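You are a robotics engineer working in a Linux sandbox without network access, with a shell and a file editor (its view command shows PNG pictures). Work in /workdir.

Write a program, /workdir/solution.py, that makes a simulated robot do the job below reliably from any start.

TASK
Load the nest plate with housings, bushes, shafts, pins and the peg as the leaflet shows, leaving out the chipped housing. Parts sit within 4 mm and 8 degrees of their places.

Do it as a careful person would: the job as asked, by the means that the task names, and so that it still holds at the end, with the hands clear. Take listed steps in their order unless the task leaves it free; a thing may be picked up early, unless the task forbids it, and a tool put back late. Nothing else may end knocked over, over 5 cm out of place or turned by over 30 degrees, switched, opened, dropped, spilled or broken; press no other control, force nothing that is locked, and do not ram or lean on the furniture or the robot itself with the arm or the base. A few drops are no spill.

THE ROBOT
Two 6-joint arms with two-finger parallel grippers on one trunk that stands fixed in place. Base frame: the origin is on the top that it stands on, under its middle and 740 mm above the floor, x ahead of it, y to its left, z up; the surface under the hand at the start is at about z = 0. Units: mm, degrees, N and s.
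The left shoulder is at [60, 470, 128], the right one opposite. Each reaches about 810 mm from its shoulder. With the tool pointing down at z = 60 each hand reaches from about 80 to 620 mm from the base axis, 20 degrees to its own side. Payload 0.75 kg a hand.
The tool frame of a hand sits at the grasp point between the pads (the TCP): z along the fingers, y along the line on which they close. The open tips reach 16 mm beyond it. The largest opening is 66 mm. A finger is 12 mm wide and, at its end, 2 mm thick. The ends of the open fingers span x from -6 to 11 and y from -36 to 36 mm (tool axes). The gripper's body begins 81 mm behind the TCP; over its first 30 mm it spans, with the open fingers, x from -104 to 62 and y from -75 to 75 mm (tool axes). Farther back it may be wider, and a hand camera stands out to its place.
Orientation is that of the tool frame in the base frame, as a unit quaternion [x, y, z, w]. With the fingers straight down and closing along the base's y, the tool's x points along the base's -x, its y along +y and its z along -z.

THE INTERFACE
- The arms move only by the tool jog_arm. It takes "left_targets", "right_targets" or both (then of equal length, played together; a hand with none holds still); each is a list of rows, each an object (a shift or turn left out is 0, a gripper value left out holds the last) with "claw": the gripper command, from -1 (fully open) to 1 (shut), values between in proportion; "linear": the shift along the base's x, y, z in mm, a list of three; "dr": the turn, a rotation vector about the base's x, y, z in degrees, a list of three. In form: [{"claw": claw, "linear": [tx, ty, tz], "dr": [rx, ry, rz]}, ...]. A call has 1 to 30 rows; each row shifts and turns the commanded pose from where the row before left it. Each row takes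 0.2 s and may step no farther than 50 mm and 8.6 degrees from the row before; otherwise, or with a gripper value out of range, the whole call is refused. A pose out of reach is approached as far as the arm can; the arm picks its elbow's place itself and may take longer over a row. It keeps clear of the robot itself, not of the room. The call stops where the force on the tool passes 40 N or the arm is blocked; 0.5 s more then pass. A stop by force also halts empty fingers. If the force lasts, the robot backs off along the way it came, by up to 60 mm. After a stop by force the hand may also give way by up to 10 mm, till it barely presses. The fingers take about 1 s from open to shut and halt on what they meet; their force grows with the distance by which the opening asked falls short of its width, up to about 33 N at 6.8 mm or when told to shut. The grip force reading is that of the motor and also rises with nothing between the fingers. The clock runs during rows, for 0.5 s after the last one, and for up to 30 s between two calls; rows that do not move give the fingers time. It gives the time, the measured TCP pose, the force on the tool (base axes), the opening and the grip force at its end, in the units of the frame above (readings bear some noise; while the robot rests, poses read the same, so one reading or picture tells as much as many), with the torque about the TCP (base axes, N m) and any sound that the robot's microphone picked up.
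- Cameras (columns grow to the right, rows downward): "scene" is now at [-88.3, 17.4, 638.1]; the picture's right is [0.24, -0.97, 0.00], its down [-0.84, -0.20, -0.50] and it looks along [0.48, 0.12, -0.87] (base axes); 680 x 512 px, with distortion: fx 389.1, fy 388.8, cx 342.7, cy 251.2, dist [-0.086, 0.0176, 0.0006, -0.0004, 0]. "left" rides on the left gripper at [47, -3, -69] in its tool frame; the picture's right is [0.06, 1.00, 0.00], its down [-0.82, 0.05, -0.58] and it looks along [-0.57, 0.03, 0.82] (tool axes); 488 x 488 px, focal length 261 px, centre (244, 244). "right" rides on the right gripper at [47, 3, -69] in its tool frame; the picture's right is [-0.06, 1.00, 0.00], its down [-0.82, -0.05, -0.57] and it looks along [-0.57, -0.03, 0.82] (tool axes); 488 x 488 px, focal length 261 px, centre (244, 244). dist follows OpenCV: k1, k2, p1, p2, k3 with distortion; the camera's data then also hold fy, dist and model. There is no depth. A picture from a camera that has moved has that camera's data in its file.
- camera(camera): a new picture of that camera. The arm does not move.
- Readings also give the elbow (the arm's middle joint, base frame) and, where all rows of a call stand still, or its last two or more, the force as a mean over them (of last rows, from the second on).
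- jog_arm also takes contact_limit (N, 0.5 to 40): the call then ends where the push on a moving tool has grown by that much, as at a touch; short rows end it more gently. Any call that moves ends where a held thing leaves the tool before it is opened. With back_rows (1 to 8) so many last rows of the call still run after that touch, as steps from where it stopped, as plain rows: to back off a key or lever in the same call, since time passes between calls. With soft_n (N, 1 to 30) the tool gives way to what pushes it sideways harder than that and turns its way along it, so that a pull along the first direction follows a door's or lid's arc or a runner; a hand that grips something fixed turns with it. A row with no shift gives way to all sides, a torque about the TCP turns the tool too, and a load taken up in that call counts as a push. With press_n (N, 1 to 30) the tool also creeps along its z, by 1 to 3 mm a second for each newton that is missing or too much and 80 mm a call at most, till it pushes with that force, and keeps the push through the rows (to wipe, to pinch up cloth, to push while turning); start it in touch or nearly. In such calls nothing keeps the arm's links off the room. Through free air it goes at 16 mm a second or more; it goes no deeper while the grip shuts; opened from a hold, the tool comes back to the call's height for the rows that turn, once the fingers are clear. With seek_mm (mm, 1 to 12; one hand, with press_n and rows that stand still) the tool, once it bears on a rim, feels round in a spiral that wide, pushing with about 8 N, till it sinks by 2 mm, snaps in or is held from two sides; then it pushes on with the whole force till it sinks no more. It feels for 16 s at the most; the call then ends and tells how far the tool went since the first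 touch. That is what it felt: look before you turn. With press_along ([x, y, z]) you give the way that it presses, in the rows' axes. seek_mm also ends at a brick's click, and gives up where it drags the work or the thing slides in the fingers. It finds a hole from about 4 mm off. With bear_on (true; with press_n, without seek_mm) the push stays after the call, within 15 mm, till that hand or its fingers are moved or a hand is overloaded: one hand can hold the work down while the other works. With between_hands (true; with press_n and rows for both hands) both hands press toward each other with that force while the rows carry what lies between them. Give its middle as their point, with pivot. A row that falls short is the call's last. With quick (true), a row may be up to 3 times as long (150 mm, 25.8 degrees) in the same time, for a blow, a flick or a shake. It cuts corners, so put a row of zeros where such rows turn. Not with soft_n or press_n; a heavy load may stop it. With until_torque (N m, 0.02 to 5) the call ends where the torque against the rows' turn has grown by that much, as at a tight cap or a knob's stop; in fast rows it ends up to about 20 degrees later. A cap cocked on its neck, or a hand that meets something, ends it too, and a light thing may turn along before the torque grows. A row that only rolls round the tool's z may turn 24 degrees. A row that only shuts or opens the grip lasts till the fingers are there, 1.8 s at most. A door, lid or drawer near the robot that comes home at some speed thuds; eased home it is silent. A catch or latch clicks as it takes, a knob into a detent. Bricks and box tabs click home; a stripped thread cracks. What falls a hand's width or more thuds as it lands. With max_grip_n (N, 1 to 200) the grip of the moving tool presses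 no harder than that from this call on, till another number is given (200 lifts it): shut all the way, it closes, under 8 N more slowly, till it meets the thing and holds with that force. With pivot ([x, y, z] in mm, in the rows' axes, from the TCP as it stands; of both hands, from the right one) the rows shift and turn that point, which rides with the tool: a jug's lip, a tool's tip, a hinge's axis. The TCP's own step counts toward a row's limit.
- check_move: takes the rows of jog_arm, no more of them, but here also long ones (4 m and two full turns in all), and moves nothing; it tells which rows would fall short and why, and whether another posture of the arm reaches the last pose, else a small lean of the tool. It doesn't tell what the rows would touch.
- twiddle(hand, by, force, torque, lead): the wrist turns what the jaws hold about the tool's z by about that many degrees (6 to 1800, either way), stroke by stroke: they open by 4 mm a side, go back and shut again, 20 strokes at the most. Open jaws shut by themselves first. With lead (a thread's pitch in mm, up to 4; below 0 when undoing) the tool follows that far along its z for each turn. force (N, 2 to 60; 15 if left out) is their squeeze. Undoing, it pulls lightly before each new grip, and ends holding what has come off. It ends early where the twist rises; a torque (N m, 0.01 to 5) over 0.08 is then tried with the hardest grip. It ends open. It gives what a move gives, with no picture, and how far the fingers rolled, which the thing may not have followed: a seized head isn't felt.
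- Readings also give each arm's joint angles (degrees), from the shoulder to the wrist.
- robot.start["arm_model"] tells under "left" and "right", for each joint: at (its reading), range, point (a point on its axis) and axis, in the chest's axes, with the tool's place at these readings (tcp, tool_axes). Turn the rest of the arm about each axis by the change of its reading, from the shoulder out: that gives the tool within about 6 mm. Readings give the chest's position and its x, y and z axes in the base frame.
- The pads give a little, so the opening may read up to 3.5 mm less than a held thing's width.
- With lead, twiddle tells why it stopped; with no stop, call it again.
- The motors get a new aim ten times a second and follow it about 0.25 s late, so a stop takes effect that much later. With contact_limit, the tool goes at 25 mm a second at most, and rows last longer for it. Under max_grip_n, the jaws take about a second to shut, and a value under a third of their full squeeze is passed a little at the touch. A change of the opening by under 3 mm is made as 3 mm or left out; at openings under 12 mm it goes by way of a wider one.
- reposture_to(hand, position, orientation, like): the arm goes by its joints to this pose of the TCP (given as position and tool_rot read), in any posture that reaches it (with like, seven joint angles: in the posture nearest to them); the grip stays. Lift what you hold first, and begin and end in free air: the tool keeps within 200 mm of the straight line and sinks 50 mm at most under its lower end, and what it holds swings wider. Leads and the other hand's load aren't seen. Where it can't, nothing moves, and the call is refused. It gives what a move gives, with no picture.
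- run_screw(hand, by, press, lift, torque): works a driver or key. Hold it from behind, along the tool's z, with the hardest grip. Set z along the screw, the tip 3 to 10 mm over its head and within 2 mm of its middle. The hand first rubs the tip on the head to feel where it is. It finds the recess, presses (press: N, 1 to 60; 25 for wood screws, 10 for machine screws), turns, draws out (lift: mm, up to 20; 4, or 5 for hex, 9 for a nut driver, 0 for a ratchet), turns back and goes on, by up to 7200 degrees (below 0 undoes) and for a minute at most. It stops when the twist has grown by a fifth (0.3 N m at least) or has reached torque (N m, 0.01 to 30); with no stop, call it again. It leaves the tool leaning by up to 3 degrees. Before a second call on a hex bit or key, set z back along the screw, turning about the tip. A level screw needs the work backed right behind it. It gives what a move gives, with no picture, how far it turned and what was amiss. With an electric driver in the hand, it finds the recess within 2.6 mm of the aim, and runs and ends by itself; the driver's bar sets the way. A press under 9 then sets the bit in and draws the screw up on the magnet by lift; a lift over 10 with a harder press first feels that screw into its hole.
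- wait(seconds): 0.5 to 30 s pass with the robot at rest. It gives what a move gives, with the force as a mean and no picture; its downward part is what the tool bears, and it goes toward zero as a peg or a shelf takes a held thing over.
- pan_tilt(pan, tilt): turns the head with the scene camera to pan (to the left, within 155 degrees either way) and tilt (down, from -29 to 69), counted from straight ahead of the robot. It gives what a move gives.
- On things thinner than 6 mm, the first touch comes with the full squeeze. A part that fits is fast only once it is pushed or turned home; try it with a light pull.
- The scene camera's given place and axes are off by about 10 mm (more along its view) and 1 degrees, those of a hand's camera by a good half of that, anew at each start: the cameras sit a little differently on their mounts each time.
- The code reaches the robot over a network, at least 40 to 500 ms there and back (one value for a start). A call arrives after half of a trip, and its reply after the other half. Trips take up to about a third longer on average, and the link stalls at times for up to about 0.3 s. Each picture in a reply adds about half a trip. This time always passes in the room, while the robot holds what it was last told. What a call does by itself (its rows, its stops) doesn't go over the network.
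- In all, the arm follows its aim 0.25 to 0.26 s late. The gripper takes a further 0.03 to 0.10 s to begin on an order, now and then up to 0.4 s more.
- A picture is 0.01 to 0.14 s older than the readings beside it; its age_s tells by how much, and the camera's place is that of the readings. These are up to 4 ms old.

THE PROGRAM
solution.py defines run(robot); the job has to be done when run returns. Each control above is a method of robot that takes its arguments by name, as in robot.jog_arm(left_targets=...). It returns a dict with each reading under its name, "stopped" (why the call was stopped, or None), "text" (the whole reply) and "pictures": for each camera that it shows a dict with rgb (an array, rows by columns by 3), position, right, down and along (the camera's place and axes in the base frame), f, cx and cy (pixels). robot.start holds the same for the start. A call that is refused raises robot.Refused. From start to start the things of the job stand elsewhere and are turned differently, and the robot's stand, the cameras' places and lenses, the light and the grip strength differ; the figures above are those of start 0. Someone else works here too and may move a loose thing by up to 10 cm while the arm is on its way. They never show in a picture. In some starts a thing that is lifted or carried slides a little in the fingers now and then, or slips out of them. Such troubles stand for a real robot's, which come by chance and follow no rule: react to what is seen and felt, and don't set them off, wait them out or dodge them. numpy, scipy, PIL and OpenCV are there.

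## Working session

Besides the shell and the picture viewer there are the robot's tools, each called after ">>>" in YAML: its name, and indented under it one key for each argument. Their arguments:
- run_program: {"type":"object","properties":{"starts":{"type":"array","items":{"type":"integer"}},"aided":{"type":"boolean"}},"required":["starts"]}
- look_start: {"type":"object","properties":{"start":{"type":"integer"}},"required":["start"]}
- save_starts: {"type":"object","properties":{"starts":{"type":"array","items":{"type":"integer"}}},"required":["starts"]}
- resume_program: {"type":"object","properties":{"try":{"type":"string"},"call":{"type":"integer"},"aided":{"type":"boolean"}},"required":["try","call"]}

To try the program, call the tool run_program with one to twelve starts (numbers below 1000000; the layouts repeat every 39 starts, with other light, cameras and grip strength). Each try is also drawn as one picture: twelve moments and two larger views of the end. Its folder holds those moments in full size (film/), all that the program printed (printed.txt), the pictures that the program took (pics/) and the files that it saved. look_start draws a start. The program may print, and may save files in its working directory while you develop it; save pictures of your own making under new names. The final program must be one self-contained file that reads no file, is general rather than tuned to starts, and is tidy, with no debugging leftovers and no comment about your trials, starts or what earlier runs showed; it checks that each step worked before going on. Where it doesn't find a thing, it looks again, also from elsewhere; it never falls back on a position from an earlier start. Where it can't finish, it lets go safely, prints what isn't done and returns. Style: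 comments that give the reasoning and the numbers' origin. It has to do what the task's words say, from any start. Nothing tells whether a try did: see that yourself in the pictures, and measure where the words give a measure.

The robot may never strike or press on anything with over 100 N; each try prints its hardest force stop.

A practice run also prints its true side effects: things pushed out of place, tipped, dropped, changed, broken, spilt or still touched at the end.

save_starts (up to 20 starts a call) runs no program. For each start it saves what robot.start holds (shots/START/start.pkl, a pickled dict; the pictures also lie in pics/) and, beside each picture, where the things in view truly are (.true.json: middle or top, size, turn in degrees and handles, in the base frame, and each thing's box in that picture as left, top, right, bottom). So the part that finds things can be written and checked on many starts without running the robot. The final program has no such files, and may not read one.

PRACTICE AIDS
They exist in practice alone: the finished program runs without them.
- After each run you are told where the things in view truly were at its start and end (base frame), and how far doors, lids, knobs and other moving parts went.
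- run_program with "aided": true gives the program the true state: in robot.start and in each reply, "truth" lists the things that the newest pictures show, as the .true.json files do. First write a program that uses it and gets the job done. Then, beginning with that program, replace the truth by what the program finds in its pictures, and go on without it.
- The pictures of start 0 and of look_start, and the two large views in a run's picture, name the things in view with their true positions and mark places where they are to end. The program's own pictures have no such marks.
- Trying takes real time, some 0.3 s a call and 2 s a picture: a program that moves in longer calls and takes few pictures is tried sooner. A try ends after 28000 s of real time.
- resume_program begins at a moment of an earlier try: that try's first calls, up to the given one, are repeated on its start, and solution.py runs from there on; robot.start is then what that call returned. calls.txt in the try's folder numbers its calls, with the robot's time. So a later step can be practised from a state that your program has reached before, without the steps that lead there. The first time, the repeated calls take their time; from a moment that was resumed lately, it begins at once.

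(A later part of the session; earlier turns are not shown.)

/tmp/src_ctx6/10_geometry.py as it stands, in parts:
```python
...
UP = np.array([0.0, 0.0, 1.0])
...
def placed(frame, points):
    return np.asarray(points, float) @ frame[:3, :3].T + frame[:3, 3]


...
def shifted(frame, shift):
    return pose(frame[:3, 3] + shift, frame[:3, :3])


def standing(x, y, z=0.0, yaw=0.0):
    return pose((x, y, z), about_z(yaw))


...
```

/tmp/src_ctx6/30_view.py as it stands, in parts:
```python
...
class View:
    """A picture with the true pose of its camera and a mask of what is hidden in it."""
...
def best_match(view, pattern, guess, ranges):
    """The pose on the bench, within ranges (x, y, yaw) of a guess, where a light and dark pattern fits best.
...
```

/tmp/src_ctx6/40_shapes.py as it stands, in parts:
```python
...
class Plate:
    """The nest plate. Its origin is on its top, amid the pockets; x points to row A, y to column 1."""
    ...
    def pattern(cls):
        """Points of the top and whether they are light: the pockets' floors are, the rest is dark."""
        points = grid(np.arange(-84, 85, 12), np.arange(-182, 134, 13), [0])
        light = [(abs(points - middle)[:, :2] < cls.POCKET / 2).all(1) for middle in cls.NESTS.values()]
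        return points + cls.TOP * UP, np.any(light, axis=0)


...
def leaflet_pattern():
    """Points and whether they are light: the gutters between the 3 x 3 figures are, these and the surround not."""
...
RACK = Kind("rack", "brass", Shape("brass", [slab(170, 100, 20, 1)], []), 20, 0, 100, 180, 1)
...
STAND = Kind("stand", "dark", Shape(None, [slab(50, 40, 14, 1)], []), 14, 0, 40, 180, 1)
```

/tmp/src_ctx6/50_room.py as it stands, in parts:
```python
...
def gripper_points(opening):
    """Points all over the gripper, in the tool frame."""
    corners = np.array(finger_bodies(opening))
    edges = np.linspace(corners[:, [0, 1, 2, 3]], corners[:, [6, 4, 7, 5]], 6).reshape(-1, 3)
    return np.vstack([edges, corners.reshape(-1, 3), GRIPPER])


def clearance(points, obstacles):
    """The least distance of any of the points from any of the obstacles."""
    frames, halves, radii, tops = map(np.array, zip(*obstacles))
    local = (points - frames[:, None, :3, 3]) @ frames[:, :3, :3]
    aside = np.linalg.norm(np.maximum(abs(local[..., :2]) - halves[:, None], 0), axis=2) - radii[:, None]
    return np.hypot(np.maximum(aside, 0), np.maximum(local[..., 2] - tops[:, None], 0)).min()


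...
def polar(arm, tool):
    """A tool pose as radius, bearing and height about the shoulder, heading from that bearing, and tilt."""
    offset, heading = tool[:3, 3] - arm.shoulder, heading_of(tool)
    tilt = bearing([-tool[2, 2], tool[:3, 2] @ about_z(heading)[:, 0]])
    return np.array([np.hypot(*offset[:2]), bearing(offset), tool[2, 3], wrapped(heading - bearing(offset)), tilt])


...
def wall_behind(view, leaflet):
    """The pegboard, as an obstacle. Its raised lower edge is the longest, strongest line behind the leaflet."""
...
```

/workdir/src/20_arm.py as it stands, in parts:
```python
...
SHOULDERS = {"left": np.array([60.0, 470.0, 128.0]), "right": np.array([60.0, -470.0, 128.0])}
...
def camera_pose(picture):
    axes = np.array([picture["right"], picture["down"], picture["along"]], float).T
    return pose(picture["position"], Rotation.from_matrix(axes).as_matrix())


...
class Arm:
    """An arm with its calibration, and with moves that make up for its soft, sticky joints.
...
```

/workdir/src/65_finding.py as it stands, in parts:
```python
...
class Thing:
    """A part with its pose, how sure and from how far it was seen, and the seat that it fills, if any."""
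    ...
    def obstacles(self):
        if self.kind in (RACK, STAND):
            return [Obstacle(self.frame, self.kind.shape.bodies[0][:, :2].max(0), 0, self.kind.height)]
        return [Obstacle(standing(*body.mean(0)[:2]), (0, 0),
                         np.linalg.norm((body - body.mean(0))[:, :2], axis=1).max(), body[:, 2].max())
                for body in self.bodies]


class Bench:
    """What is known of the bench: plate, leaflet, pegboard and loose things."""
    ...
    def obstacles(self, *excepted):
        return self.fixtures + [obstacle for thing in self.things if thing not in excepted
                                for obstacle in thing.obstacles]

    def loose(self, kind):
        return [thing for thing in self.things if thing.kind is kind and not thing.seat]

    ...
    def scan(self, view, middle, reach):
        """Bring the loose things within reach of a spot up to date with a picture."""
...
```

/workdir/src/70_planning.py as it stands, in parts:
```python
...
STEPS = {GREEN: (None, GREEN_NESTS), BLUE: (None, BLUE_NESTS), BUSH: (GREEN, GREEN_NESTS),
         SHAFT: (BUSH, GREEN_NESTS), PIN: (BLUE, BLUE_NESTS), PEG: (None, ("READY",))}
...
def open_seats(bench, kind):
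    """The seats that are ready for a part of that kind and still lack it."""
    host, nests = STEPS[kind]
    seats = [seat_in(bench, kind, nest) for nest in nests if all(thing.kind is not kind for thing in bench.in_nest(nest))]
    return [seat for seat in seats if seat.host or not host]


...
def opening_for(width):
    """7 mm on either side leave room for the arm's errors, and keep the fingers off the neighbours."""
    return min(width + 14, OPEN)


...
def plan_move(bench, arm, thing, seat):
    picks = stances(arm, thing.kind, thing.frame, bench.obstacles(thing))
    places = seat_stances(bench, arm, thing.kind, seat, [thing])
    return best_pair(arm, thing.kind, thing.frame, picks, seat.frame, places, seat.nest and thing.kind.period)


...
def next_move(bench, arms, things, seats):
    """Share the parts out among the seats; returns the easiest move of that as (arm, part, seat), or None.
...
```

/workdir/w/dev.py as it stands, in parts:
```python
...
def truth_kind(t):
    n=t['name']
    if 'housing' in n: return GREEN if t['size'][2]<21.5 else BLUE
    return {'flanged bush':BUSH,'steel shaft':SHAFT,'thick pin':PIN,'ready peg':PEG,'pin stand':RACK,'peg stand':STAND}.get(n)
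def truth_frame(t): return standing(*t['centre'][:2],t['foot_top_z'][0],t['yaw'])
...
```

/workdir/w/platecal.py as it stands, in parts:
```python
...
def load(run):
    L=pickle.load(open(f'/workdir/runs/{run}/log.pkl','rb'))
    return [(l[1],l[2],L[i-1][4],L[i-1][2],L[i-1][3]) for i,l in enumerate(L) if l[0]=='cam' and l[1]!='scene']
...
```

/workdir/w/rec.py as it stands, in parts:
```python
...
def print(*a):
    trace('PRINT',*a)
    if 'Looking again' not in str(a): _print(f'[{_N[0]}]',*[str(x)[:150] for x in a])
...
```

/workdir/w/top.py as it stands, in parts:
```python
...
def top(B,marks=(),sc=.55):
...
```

```bash
cd /workdir && cat > w/t17.py <<'EOF'
# plans every layout with the true places
exec(open('/workdir/w/top.py').read().split("if __name__")[0])
import json,os
def layout(n):
    f=f'/tmp/lay{n}.pkl'
    st=pickle.load(open(f'shots/{n}/start.pkl','rb'));pic=st['pictures']['scene'];v=View(pic,camera_pose(pic))
    T={}
    for g in glob.glob(f'shots/{n}/pics/*.true.json'):
        j=json.load(open(g));j=j if isinstance(j,list) else j['things']
        for t in j: T[tuple(t['centre'])]=t
    plate,s1=best_match(v,Plate.pattern(),standing(320,0),(176,448,32));plate=shifted(plate,16*UP)
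    leaf,s2=best_match(v,leaflet_pattern(),plate@standing(220,0),(144,304,24))
    B=Bench(plate,leaf,wall_behind(v,leaf));B.scan(v,np.array([360,0]),np.array([420,600]))
    B.things=[t for t in B.things if t.kind in (RACK,STAND)]
    for t in T.values():
        k=truth_kind(t)
        if k and k not in(RACK,STAND):
            th=Thing(k,truth_frame(t),1,100);th.whole='chipped' not in t['name'];B.things.append(th)
    return B,s1,s2
for n in map(int,sys.argv[1:]):
    B,s1,s2=layout(n);arms=[Arm(FakeRobot,s) for s in SHOULDERS];out=[]
    for k in STEPS:
        for _ in range(8):
            th=[t for t in B.loose(k) if t.whole];seats=open_seats(B,k)
            if not seats: break
            if not th: out.append(f'[{k.name[:3]} lacks]');break
            m=next_move(B,arms,th,seats)
            if not m: out.append(f'[{k.name} NO MOVE]');break
            p=plan_move(B,*m);t,seat=m[1:]
            room=clearance(placed(p.pick,gripper_points(opening_for(k.width))),B.obstacles(t))
            tilt=round(polar(p.arm,p.pick)[4])
            if not seat.nest or room<7 or p.cost>9 or tilt not in(0,15,30): out.append(f"{k.name[:3]}{'' if seat.nest else '>bench'}(c{p.cost:.0f} r{room:.0f} t{tilt})")
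            t.frame=seat.frame;t.seat=seat.nest
    print(n,f'{s1:.2f} {s2:.2f}',*out,flush=True)
EOF
(OMP_NUM_THREADS=1 python3 w/t17.py $(seq 0 2 38) > /tmp/l0.txt &  OMP_NUM_THREADS=1 python3 w/t17.py $(seq 1 2 38) > /tmp/l1.txt; wait); sort -n /tmp/l0.txt /tmp/l1.txt
```

```text
0 0.93 0.42 sha>bench(c0 r16 t0)
1 0.94 0.45 gre(c13 r51 t30) [blu lacks] bus>bench(c14 r6 t-30)
2 0.93 0.61 gre(c14 r7 t15) [gre lacks]
3 0.93 0.43 sha>bench(c0 r16 t0)
4 0.94 0.55
5 0.94 0.42 gre(c13 r38 t30) blu(c10 r92 t30) pin>bench(c8 r23 t-30)
6 0.94 0.49 sha>bench(c0 r17 t0)
7 0.94 0.32 [pin NO MOVE] [peg NO MOVE]
8 0.96 0.45 sha>bench(c0 r17 t0) pin>bench(c0 r38 t0) pin>bench(c0 r80 t0)
9 0.95 0.49
10 0.94 0.41 bus(c11 r29 t30) sha>bench(c0 r17 t0) sha>bench(c0 r17 t0)
11 0.93 0.75 gre(c11 r28 t30) gre(c15 r16 t30) blu(c11 r42 t30) blu>bench(c0 r63 t0)
12 0.93 0.57 sha>bench(c0 r16 t0) peg(c14 r4 t15)
13 0.95 0.51 sha>bench(c0 r17 t0) pin>bench(c0 r49 t0) pin>bench(c6 r35 t30)
14 0.93 0.37 sha>bench(c0 r16 t0) pin(c10 r9 t30) pin(c10 r25 t30)
15 0.94 0.47 sha>bench(c0 r16 t0) pin>bench(c0 r46 t0)
16 0.92 0.58 gre(c14 r21 t30) blu(c11 r171 t30)
17 0.94 0.44 sha>bench(c0 r17 t0)
18 0.94 0.41 bus>bench(c0 r40 t0) sha>bench(c0 r16 t0) [peg NO MOVE]
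19 0.94 0.57 sha>bench(c0 r17 t0) sha>bench(c0 r17 t0)
20 0.94 0.42 sha>bench(c0 r17 t0) pin(c12 r9 t30) pin>bench(c2 r50 t15)
21 0.93 0.42 gre>bench(c10 r10 t-30) blu>bench(c8 r17 t-30) bus>bench(c0 r22 t0) sha>bench(c0 r17 t0)
22 0.94 0.43 sha(c10 r16 t30) [pin NO MOVE]
23 0.94 0.46 bus>bench(c0 r55 t0) sha>bench(c0 r17 t0)
24 0.94 0.39 gre(c10 r7 t0) bus>bench(c0 r34 t0)
25 0.94 0.39 gre(c16 r58 t30)
26 0.94 0.59
27 0.93 0.47 gre(c14 r29 t30)
28 0.96 0.50 gre(c12 r17 t30) blu(c10 r31 t15)
29 0.94 0.57 sha>bench(c0 r17 t0) pin>bench(c0 r47 t0)
30 0.95 0.29 sha>bench(c0 r17 t0)
31 0.91 0.61 gre(c14 r98 t30) blu(c10 r129 t15)
32 0.95 0.34 pin>bench(c0 r62 t0)
33 0.94 0.44 [blue housing NO MOVE] sha>bench(c0 r17 t0)
34 0.89 0.66 gre(c12 r38 t30) bus(c7 r5 t0)
35 0.94 0.44
36 0.94 0.51 [green housing NO MOVE] sha>bench(c0 r17 t0) pin>bench(c0 r42 t0)
37 0.95 0.48 sha>bench(c0 r17 t0) pin>bench(c0 r19 t0)
38 0.93 0.45 blu(c9 r7 t0)
```

```bash
cd /workdir && ls && wc -l src/* && ls runs
```

```text
build.py
pics
runs
shots
solution.py
src
start0
w
   101 src/10_geometry.py
   178 src/20_arm.py
   192 src/30_view.py
   184 src/40_shapes.py
    95 src/50_room.py
    71 src/60_calibration.py
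   298 src/65_finding.py
   244 src/70_planning.py
   550 src/80_job.py
  1913 total
002_start1
004_start0
005_start0
005_start39
005_start78
006_start78
007_start1
007_start2
007_start3
007_start4
008_start1
008_start11
008_start19
008_start2
008_start28
008_start34
009_start3
010_start10
010_start5
010_start6
010_start7
010_start8
010_start9
011_start7
012_start5
013_start10
014_start10
015_start5
016_start12
016_start13
016_start14
016_start15
016_start16
016_start17
017_start18
017_start20
017_start21
017_start22
017_start23
017_start24
017_start25
017_start26
```

```bash
cd /workdir && cat src/80_job.py
```

```text
# ---------------------------------------------------------------- the job

# Looking at these spots, which are about 200 mm apart, the hands see all of the bench that they reach.
LOOKOUTS = [np.array([x, side * y, 0]) for side in (1, -1)
            for x, y in ((330, 250), (520, 130), (560, 400), (400, 600), (150, 640), (130, 230), (250, 60))]


def aligned(tool, held, frame, period):
    """The tool pose, with the least turn from this one, that brings the held part upright to that pose."""
    part = tool @ held
    righting = Rotation.align_vectors([UP], [part[:3, 2]])[0].as_matrix()
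    rotation = about_z(wrapped(yaw_of(frame) - bearing(righting @ part[:3, 0]), period) if period else 0) @ righting
    return pose(frame[:3, 3] - rotation @ part[:3, 3], rotation) @ tool


def lowest_point(thing, frame):
    return np.vstack(thing.kind.shape.bodies_at(frame))[:, 2].min()


def hovering(tool):
    """The pose raised until the fingertips, which reach up to 18 mm below the TCP, clear everything."""
    return above(tool, tool[2, 3] - 18)


class Job:
    def __init__(self, robot):
        self.robot, self.arms = robot, [Arm(robot, side) for side in SHOULDERS]
        self.bench, self.working, self.head_error = None, None, pose()
        # The part that is being moved, until it is seen to rest again, and its pose in the tool frame
        # as it was taken and as last seen.
        self.load, self.taken, self.held = None, None, None
        self.missing = []  # parts to be looked for, each as its kind and last known place
        self.mishap = None  # where a part fell that has not been found since
        self.searched = set()  # the kinds that have been searched for since one last went missing
        self.troubled = False  # something may have upset the plate since it was last reviewed
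        self.reviewed = False  # nothing has been added to the plate since then

    # ---- getting about

    @staticmethod
    def parking(arm):
        """Beside the shoulder and so high that the arm hides nothing of the bench from the head."""
        side = np.sign(arm.shoulder[1])
        return hand_pose([270, 520 * side, 320], 15 * side)

    def holds(self, arm):
        return self.load is not None and arm.opening == 0 and arm.width > 5

    def travel(self, arm, goal):
        """Go high over the bench. One arm works at a time."""
        if self.working is not arm:
            self.park()
            self.working = arm
        load = self.load.kind.shape.bodies_at(self.held) if self.holds(arm) else []
        points = np.vstack([gripper_points(max(arm.opening, arm.width)), *load])
        lowest = placed(arm.tool, points)[:, 2].min()
        if lowest < OVER_ALL - 8:
            arm.move(above(arm.tool, lowest))
        for _ in range(2):
            if not arm.command_known:
                arm.reset_to(arm.command)
            if arm.follow(paced(route(arm, goal, points, self.bench.obstacles()), 35)):
                return
        raise Setback(f"the {arm.side} arm fell short of its goal")

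    def park(self):
        if self.working:
            self.travel(self.working, self.parking(self.working))
            self.working = None

    # ---- looking

    def head_view(self, pan):
        self.robot.pan_tilt(pan=pan, tilt=58)
        picture = self.robot.camera(camera="scene")["pictures"]["scene"]
        return View(picture, camera_pose(picture) @ self.head_error)

    def correct_head(self, view, plate):
        """The plate's known pose corrects that of the head camera, which is some 10 mm and a degree off."""
        seen = fit([view], Plate(), shifted(best_match(view, Plate.pattern(), plate, (32, 32, 0))[0], Plate.TOP * UP),
                   [10, 10, 10, 0.5, 0.5, 2], (4, 2.5, 2, 2)).frame
        change = inverse(view.frame) @ plate @ inverse(seen) @ view.frame
        view.frame, self.head_error = view.frame @ change, self.head_error @ change

    def find_fixtures(self, view, plate):
        leaflet, score = best_match(view, leaflet_pattern(), plate @ standing(220, 0), (144, 304, 24))
        trace("leaflet", leaflet[:2, 3], yaw_of(leaflet), score)  #D
        return Bench(plate, leaflet, wall_behind(view, leaflet)) if score > 0.5 else None

    def set_up(self):
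        """Find plate and leaflet, calibrate both arms on the plate, and survey the bench."""
        for arm in self.arms:
            arm.reset_to(arm.joints_for(self.parking(arm)))
        for pan in (0, 25, -25):
            overview = self.head_view(pan)
            plate, score = best_match(overview, Plate.pattern(), standing(320, 0), (176, 448, 32))
            if score > 0.7:
                plate = shifted(plate, Plate.TOP * UP)
                self.correct_head(overview, plate)
                self.bench = self.find_fixtures(overview, plate)
            if self.bench:
                break
        else:
            raise Setback("the plate or the leaflet is not in sight")
        sightings, views = [], []
        unknown_parts = [Obstacle(pose(), (2000, 2000), 0, SHAFT.height + 5)]
        for arm in self.arms:
            for viewpoint in VIEWPOINTS:
                tool = facing(arm, plate[:3, 3], *viewpoint, self.bench.obstacles() + unknown_parts)
                if tool is not None and sum(s.arm is arm for s in sightings) < 5:
                    self.travel(arm, tool)
                    views.append((arm, arm.joints, arm.look()))
                    sightings += sight_plate(arm, views[-1][2], plate)
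                    plate = calibrate(self.arms, sightings, plate)
            if sum(s.arm is arm for s in sightings) < 3:
                raise Setback(f"the {arm.side} hand's camera does not make out the plate")
            self.park()
            sightings += sight_fingertips(arm, arm.look())
        plate = calibrate(self.arms, sightings, plate)
        trace("calibrated", plate[:2, 3], yaw_of(plate), [(s.arm.side[0], int(s.of_plate)) for s in sightings])  #D
        self.correct_head(overview, plate)
        self.bench = self.find_fixtures(overview, plate) or self.bench
        self.bench.plate = plate
        self.survey_from_head()
        for arm, joints, view in views:
            view.frame = arm.camera_at(joints, arm.errors)
            self.bench.scan(view, plate[:2, 3], 300)

    def survey_from_head(self):
        self.park()
        for pan, y, reach in ((0, 0, 480), (40, 400, 380), (-40, -400, 380)):
            self.bench.scan(self.head_view(pan), np.array([360, y]), np.array([420, reach]))

    def views_of(self, arm, spot, swings, distance, height):
        """Pictures of a spot with a hand camera, from those of the sides that the arm can get to."""
        views = []
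        for swing in swings:
            tool = facing(arm, np.r_[spot[:2], 0], swing, distance, height, self.bench.obstacles())
            if tool is not None:
                arm.opening = OPEN
                self.travel(arm, tool)
                views.append(arm.look())
        return views

    def nearest_arm(self, spot):
        """The working arm is kept unless the other one is much nearer."""
        return min(self.arms, key=lambda arm: apart(pose(spot), pose(arm.shoulder)) - 80 * (arm is self.working))

    def candidates(self, kind):
        return [thing for thing in self.bench.loose(kind) if thing.whole is not False]

    def views_round(self, spot):
        return self.views_of(self.nearest_arm(spot), spot, (-70, 0, 70), 50, 150)

    def hunt(self, kind, spot):
        """Look round a spot from three sides for a part that may lie in any way, even in a seat."""
        for centred_on_it in (False, True):
            views = self.views_round(spot)
            trace("hunt", kind.name, spot, len(views))  #D
            for seat in open_seats(self.bench, kind):
                frame = seen_in(self.bench, views, kind, seat) if apart(seat.frame, pose(spot)) < 150 else None
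                if frame is not None:
                    self.note_seated(Thing(kind, frame, 1.0, 0.0), seat)
                    return
            if not views:
                return
            thing = self.bench.find_astray(views, kind, spot)
            # Clutter rates up to 0.15. The fingers hide some of each picture, so what is off the middle gets a second look.
            if thing.rating < 0.2 or centred_on_it or (apart(pose(thing.middle), pose(spot)) < 40 and thing.rating > SURE):
                break
            spot = thing.middle * [1, 1, 0]
        if thing.rating > 0.35:
            seats = [seat for seat in open_seats(self.bench, kind) if sits_in(seat, kind, thing.frame)]
            if seats:
                self.note_seated(thing, seats[0])
            else:
                self.bench.things.append(thing)
        for view in views:
            self.bench.scan(view, spot[:2], 150)

    def lacking(self, kind):
        return len(self.candidates(kind)) < len(open_seats(self.bench, kind))

    def search(self, kind):
        """Look again until enough parts of a kind are known: from the head, then all over with the hands."""
        self.searched.add(kind)
        self.survey_from_head()
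        if self.mishap is None:
            # A part that merely was overlooked stands upright, and one picture finds it.
            # Housings tend to lie on the left and the other parts on the right.
            spots = sorted(LOOKOUTS, key=lambda spot: (spot[1] > 0) != bool(kind.period))
            for spot in spots:
                if self.lacking(kind):
                    for view in self.views_of(self.arms[int(spot[1] < 0)], spot, [0], 60, 190):
                        self.bench.scan(view, spot[:2], 200)
        else:
            spots = sorted(LOOKOUTS, key=lambda spot: np.linalg.norm(spot - self.mishap))
        for spot in spots:
            if self.lacking(kind):
                self.hunt(kind, spot)

    def review(self):
        """Look the plate over. A part that is not seen home there counts as missing till a closer look finds it."""
        seated = [thing for thing in self.bench.things if thing.seat]
        views = self.views_round(placed(self.bench.plate, Plate.CORNERS.mean(0))) if seated else []
        trace("review", len(views))  #D
        doubtful = [thing for kind in STEPS for thing in seated if thing.kind is kind
                    and seen_in(self.bench, views, kind, seat_in(self.bench, kind, thing.seat)) is None]
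        for thing in doubtful:
            if seen_in(self.bench, self.views_round(thing.middle), thing.kind,
                       seat_in(self.bench, thing.kind, thing.seat)) is None:
                self.miss(thing)
        self.troubled, self.reviewed = False, True

    def miss(self, thing):
        if thing in self.bench.things:
            self.bench.things.remove(thing)
        self.missing.append((thing.kind, thing.middle * [1, 1, 0]))
        self.searched.discard(thing.kind)

    def inspect(self, arm, thing, view):
        """Tell whether a green housing is whole, from more sides if its boss hides a corner."""
        first, seen = thing.frame, set()
        further = (other for swing in (70, -70, 0) for other in self.views_of(arm, thing.middle, [swing], 30, 120))
        for view in itertools.chain([view], further):
            self.bench.scan(view, thing.middle, 100)
            if thing not in self.bench.things:
                return
            corners = flange_corners(view, thing.frame)
            trace("corners", corners)  #D
            # Corners are told apart by where they point, as the fit may turn the housing half round.
            places = placed(inverse(first) @ thing.frame, [[24, 19, 0], [24, -19, 0], [-24, -19, 0], [-24, 19, 0]])
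            seen |= {tuple(place[:2] > 0) for place, there in zip(places, corners) if there}
            if False in corners or len(seen) == 4:
                thing.whole = False not in corners
                return
        if all(other.whole is not False for other in self.bench.things):
            raise Setback("a green housing could not be seen all round")
        thing.whole = True  # only one is chipped

    # ---- picking

    def descend(self, arm, point, spot, tolerance):
        """Lower a point of the tool to a spot, then trim with the wrist until it is within tolerance sideways."""
        for trim in range(4):
            miss = spot - placed(arm.tool, point)
            if trim and np.hypot(*miss[:2]) < tolerance:
                break
            arm.move(shifted(arm.swung(point, spot), min(miss[2], 0) * UP), 10)
        trace("  descend", trim, spot - placed(arm.tool, point))  #D

    def approach(self, arm, thing, seat):
        """Hover over a part, make sure of it and of its neighbours, and return the plan for it."""
        arm.opening = OPEN
        self.travel(arm, hovering(plan_move(self.bench, arm, thing, seat).pick))
        view = arm.look()
        self.bench.scan(view, thing.middle, 130)
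        if thing in self.bench.things and thing.whole is None:
            self.inspect(arm, thing, view)
        if thing not in self.bench.things:
            if self.lacking(thing.kind):
                self.miss(thing)
            raise Setback(f"a {thing.kind.name} is not where it was")
        plan = plan_move(self.bench, arm, thing, seat)
        if not thing.whole or plan.cost == np.inf:
            raise Setback("a chipped housing stays where it is" if not thing.whole else "no room for the fingers")
        return plan

    def pick(self, thing, plan):
        """Take the part and lift it clear of what it stood on."""
        arm, kind = plan.arm, thing.kind
        change = step_between(arm.tool, hovering(plan.pick))
        if np.linalg.norm(change[:3]) > 15 or np.linalg.norm(change[3:]) > 8:
            self.travel(arm, hovering(plan.pick))
        self.bench.things.remove(thing)
        self.load, pad = thing, placed(plan.pick, PAD)
        # The last look is taken with the tips 8 mm over the part.
        arm.opening = opening_for(plan.width)
        arm.move(shifted(plan.pick, (np.vstack(thing.bodies)[:, 2].max() + 16 - pad[2]) * UP))
        shape = kind.shape if thing.astray else self.bench.resting(kind, thing.frame)[1]
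        frame, sureness = measure(self.bench.masked(arm.look(), kind), kind, shape, thing.frame)
        trace("  close look", frame[:3, 3] - thing.frame[:3, 3], sureness)  #D
        if sureness < 0.35 or apart(frame, thing.frame) > 8:
            if not thing.astray:
                raise Setback(f"a {kind.name} has gone from under the hand")
            frame = thing.frame  # among other parts, one picture tells less than the three that found it
        pad, thing.frame = placed(frame @ inverse(thing.frame), pad), frame
        self.descend(arm, PAD, pad + 6 * UP, 1.5)
        arm.move(shifted(arm.swung(PAD, pad), (pad - placed(arm.tool, PAD)) * UP), 6)
        trace("  grasp miss", placed(inverse(arm.tool), pad) - PAD)  #D
        before, self.held = arm.tool, inverse(arm.tool) @ frame
        arm.set_fingers(0)
        trace("  width", arm.width)  #D
        # The pads give by about 1.5 mm.
        if abs(arm.width + 1.5 - plan.width) > 4:
            arm.set_fingers(opening_for(max(plan.width, arm.width)))
            raise Setback(f"the fingers missed a {kind.name}")
        # The hand creeps while it shuts. It then centres the part between the fingers and squares it to them.
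        held = inverse(nudged(before, 0.7 * step_between(before, arm.tool))) @ frame
        squaring = turned(np.degrees(np.cross(held[:3, 2], held[:3, 2] * [1, 0, 1])))
        middle = placed(held, kind.height / 2 * UP)
        self.taken = self.held = pose(middle * [1, 0, 1], squaring) @ shifted(held, -middle)
        # Straight up and slowly at first, as a shaft stands 15 mm deep in its rack.
        arm.move(shifted(arm.tool, 22 * UP), 8, free=False)

    # ---- placing

    def sight_seat(self, view, kind, seat):
        """Measure a seat anew, by the part that has its hole or else by the plate; None if that is not seen."""
        plate = self.bench.plate
        if seat.host:
            host = seat.host.kind
            seat.host.frame = standing(*seat.host.frame[:2, 3], Plate.TOP + LEVELS[host][0], yaw_of(seat.host.frame))
            found = fit([view], seated_shape(host), seat.host.frame,
                        [2, 2, 0.3, 0.05, 0.05, 2 if host.period else 0.01])
            trace("  host", found.frame[:3, 3] - seat.host.frame[:3, 3], found.support, found.count)  #D
            if found.support < 0.5:
                return None
            seat.host.frame = found.frame
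            return seat_on(plate, kind, seat.nest, seat.host)
        view = view.without([body for thing in self.bench.things for body in thing.bodies])
        if kind is PEG:
            shape, centre = Socket(), pose(Plate.SOCKET)
        else:
            shape, centre = Plate([nest for nest in Plate.NESTS if not self.bench.in_nest(nest)]), pose()
        found = fit([view], shape, plate @ centre, [2, 2, 0.3, 0.1, 0.1, 0.3], (5, 3, 2, 2))
        trace("  seat", (found.frame @ inverse(centre))[:3, 3] - plate[:3, 3], found.support, found.count)  #D
        return seat_on(found.frame @ inverse(centre), kind, seat.nest, None) if found.support > 0.6 else None

    def sight_load(self, arm, shape):
        """Measure how the part sits in the fingers now; returns the rest of the picture."""
        kind = self.load.kind
        if not self.holds(arm):
            raise Setback(f"a {kind.name} slipped out of the fingers")
        view, guess = arm.look(), arm.tool @ self.taken
        # In the fingers a part can slide down and swing about the closing line, but hardly move otherwise.
        # For one that was taken lying, down has been ahead as well.
        pivot = inverse(guess) @ standing(*placed(arm.tool, PAD), heading_of(arm.tool))
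        slides = range(0, int(kind.height - kind.grip) + 7, 3)
        found = best_fit([view], shape, [shifted(guess, -slide * UP) for slide in slides],
                         [2 if self.load.astray else 0.5, 0.5, 4, 0.4, 3, 1.5], (6, 3, 2, 2), pivot)
        trace("  held", step_between(guess @ pivot, found.frame @ pivot), found.support, found.count)  #D
        if found.support > 0.5:
            self.held = inverse(arm.tool) @ found.frame
        return view.without(kind.shape.bodies_at(arm.tool @ self.held), 3)

    def sight_both(self, arm, seat):
        """Measure the held part and its seat in one picture, so that the arm's errors cancel."""
        kind = self.load.kind
        return self.sight_seat(self.sight_load(arm, BUSH_TOP if kind is BUSH else kind.shape), kind, seat)

    def plunge(self, arm, aim, level, tolerance):
        """Lower the held part's foot to a level; False if something holds it up by more than the tolerance.

        The soft arm presses with about 1 N for each mm that it stays short. The chamfers are too
        rough to guide a part in, so one that bears on a rim is led round in small circles till it drops.
        """
        foot = self.held[:3, 3]
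        arm.move(shifted(arm.swung(foot, aim), (level - placed(arm.tool, foot)[2]) * UP), 4, free=False)
        trace("  plunge", placed(arm.tool, foot) - np.r_[aim[:2], level])  #D
        if placed(arm.tool, foot)[2] > level + 3.5:
            # Pressing drifts the foot away from the arm, so the circles begin on the near side.
            ring = [aim + 2 * about_z(heading_of(arm.tool) + angle)[:, 0] for angle in range(180, 901, 45)]
            arm.follow([arm.swung(foot, spot) for spot in ring + [aim]], free=False)
            trace("  wiggled", placed(arm.tool, foot) - np.r_[aim[:2], level])  #D
        return placed(arm.tool, foot)[2] < level + tolerance

    def insert(self, arm, seat, offset):
        """Line the part up over the mouth, aside by an offset, and lower it; returns the seat and whether it went in."""
        kind = self.load.kind
        for height in (30, 14):
            tool = aligned(arm.tool, self.held, seat.frame, kind.period)
            arm.move(shifted(tool, (seat.mouth + height - seat.frame[2, 3]) * UP))
            seat = self.sight_both(arm, seat) or seat
        foot, aim = self.held[:3, 3], seat.frame[:3, 3] + about_z(heading_of(arm.tool)) @ np.r_[offset, 0]
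        self.descend(arm, foot, np.r_[aim[:2], seat.mouth + 6], 0.6)
        # The fingertips stay above the mouth, so a bush, whose flange they reach past, drops the last of the way.
        tips = placed(arm.tool, np.vstack(finger_bodies(arm.width)))[:, 2].min() - placed(arm.tool, foot)[2]
        bottom = max(aim[2] - 1, seat.mouth + 1 - tips)
        # In stages, as a bush has a ledge 7.6 mm down its bore.
        for level in [level for level in (seat.mouth - 7, seat.mouth - 15) if level > bottom + 3] + [bottom]:
            # At the bottom it is the floor that stops a part, and the arm's height may be 4 mm off.
            if not self.plunge(arm, aim, level, 6 if level == bottom else 3.5):
                arm.move(shifted(arm.tool, (seat.mouth + 8 - placed(arm.tool, foot)[2]) * UP), 8, free=False)
                return seat, False
        return seat, True

    def release(self, arm):
        """Let go where the part stands, and return a picture of it from above."""
        self.load.frame = arm.tool @ self.held
        arm.set_fingers(opening_for(arm.width + 1.5))
        arm.move(shifted(arm.tool, 25 * UP), 10)
        arm.opening = OPEN
        arm.move(hovering(arm.tool))
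        return arm.look()

    def note_seated(self, thing, seat):
        thing.frame = standing(*thing.frame[:2, 3], seat.frame[2, 3], yaw_of(thing.frame))
        thing.seat, thing.astray, thing.whole, self.reviewed = seat.nest, False, True, False
        self.bench.things.append(thing)

    def seat_load(self, plan, seat):
        """Carry the held part to its seat, put it in, and see that it is home."""
        arm, thing, kind = plan.arm, self.load, self.load.kind
        self.travel(arm, above(aligned(plan.place, self.held, seat.frame, kind.period), seat.frame[2, 3]))
        sighted = self.sight_both(arm, seat)
        if seat.host and not sighted and not self.reviewed:
            raise Setback(f"the {seat.host.kind.name} in {seat.nest} is not as it was left")
        seat = sighted or seat
        # The circles find a hole from 1.6 mm off; the offsets double that.
        for offset in ((0, 0), (0, 0), (-2, 0), (2, 0), (0, 2), (0, -2)):
            seat, inside = self.insert(arm, seat, offset)
            if inside:
                break
        else:
            raise Setback(f"a {kind.name} would not go into {seat.nest}")
        view = self.release(arm)
        seat = self.sight_seat(view.without(kind.shape.bodies_at(seat.frame), 3), kind, seat) or seat
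        frame = seen_in(self.bench, [view], kind, seat)
        if frame is None:
            raise Setback(f"a {kind.name} does not seem to sit in {seat.nest}")
        thing.frame, self.load = frame, None
        self.note_seated(thing, seat)

    def set_down(self, plan):
        """Put the held part on the bare bench. Unless it is then seen to stand, it counts as missing."""
        arm, thing, kind = plan.arm, self.load, self.load.kind
        self.travel(arm, above(plan.place, lowest_point(thing, plan.place @ self.held)))
        arm.move(shifted(plan.place, (28 - lowest_point(thing, plan.place @ self.held)) * UP))
        self.sight_load(arm, kind.shape)
        upright = lean_of(plan.place @ self.taken) < 15
        tool = aligned(arm.tool, self.held, arm.tool @ self.held, 0) if upright else arm.tool
        arm.move(shifted(tool, (10 - lowest_point(thing, tool @ self.held)) * UP))
        # 2.5 mm cover the error of the height, and press with as many newtons at most.
        arm.move(shifted(arm.tool, (-2.5 - lowest_point(thing, arm.tool @ self.held)) * UP), 4, free=False)
        view = self.bench.masked(self.release(arm), kind)
        frame, sureness = measure(view, kind, kind.shape, standing(*thing.frame[:2, 3], 0, yaw_of(thing.frame)))
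        trace("  set down", frame[:3, 3] - thing.frame[:3, 3], lean_of(thing.frame), sureness)  #D
        self.load = None
        if upright and sureness > SURE:
            thing.frame, thing.rating, thing.astray = frame, sureness, False
            thing.distance = np.linalg.norm(thing.middle - view.eye)
            self.bench.things.append(thing)
        else:
            self.mishap = thing.middle
            self.miss(thing)

    # ---- the steps

    def recover(self):
        """A move did not end as planned. A part that is still held is set down; any other is to be looked for."""
        arm, thing = self.working, self.load
        self.troubled = True
        if self.holds(arm):
            plans = (plan_aside(self.bench, arm, thing, self.held, arm.width, tilt)
                     for tilt in (polar(arm, arm.tool)[4], 0, 20))
            plan = next((plan for plan in plans if plan.arm), None)
            if not plan:
                raise Setback(f"there is no room to set a {thing.kind.name} down")
            self.set_down(plan)
            return
        if arm.opening == 0:
            thing.frame = arm.tool @ self.held
        self.load, self.mishap = None, thing.middle
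        self.miss(thing)
        arm.move(hovering(arm.tool))

    def advance(self, kind):
        """Make the next move of that kind's step; False if no such part is to be found."""
        if not self.lacking(kind):
            self.mishap = None
        elif kind not in self.searched:
            self.search(kind)
            return True
        if not self.candidates(kind):
            return False
        # A part that has gone astray may be in the others' way, so it comes first.
        things = [thing for thing in self.candidates(kind) if thing.astray][:1] or self.candidates(kind)
        if lean_of(things[0].frame) > FALLEN:
            plan = plan_righting(self.bench, self.arms, things[0])
            if plan.arm:
                trace("righting", kind.name, plan.cost, plan.arm.side, polar(plan.arm, plan.pick), polar(plan.arm, plan.place))  #D
                self.pick(things[0], plan)
                self.set_down(plan)
                return True
        elif move := next_move(self.bench, self.arms, things, open_seats(self.bench, kind)):
            arm, thing, seat = move
            trace(kind.name, arm.side, thing.frame[:2, 3], "->", seat.nest or seat.frame[:2, 3])  #D
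            thing.setbacks += 1
            plan = self.approach(arm, thing, seat)
            trace("  plan", plan.cost, polar(arm, plan.pick), polar(arm, plan.place))  #D
            self.pick(thing, plan)
            if seat.nest:
                self.seat_load(plan, seat)
            else:
                self.set_down(plan)
                thing.setbacks = 0
            return True
        self.miss(things[0])
        raise Setback(f"no hand can get at a {kind.name}")

    def to_do(self):
        """What the plate still lacks, in the leaflet's order."""
        filled = [(thing.kind, thing.seat) for thing in self.bench.things] if self.bench else []
        return [(kind, nest) for kind, (_, nests) in STEPS.items() for nest in nests if (kind, nest) not in filled]

    def work(self):
        """Do the most urgent thing, over and over, until all is done or 25 of them bring no progress."""
        least, tries, ready = len(self.to_do()), 0, False
        while tries < 25:
            try:
                if not ready:
                    tries += 7
                    self.set_up()
                    tries, ready = 0, True
                elif self.load:
                    self.recover()
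                elif self.missing:
                    self.hunt(*self.missing.pop(0))
                elif self.troubled or not (self.to_do() or self.reviewed):
                    self.review()
                elif not self.to_do() or not self.advance(self.to_do()[0][0]):
                    return
            except Setback as setback:
                print(f"Looking again: {setback}.")
            tries = 0 if len(self.to_do()) < least else tries + 1
            least = min(least, len(self.to_do()))

    def finish(self):
        """Put down what is held, take the hands away, and say how things stand."""
        for _ in range(3):
            try:
                if self.load:
                    self.recover()
                self.park()
                break
            except Setback as setback:
                print(f"While clearing up: {setback}.")
        for kind, nest in self.to_do():
            print(f"Not done: no {kind.name} is seated in {nest}.")
        if not self.to_do():
            print("The plate is loaded." if self.reviewed else "The plate is loaded, but could not be looked over.")


def run(robot):
    job = Job(robot)
    try:
        job.work()
    finally:
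        job.finish()
```

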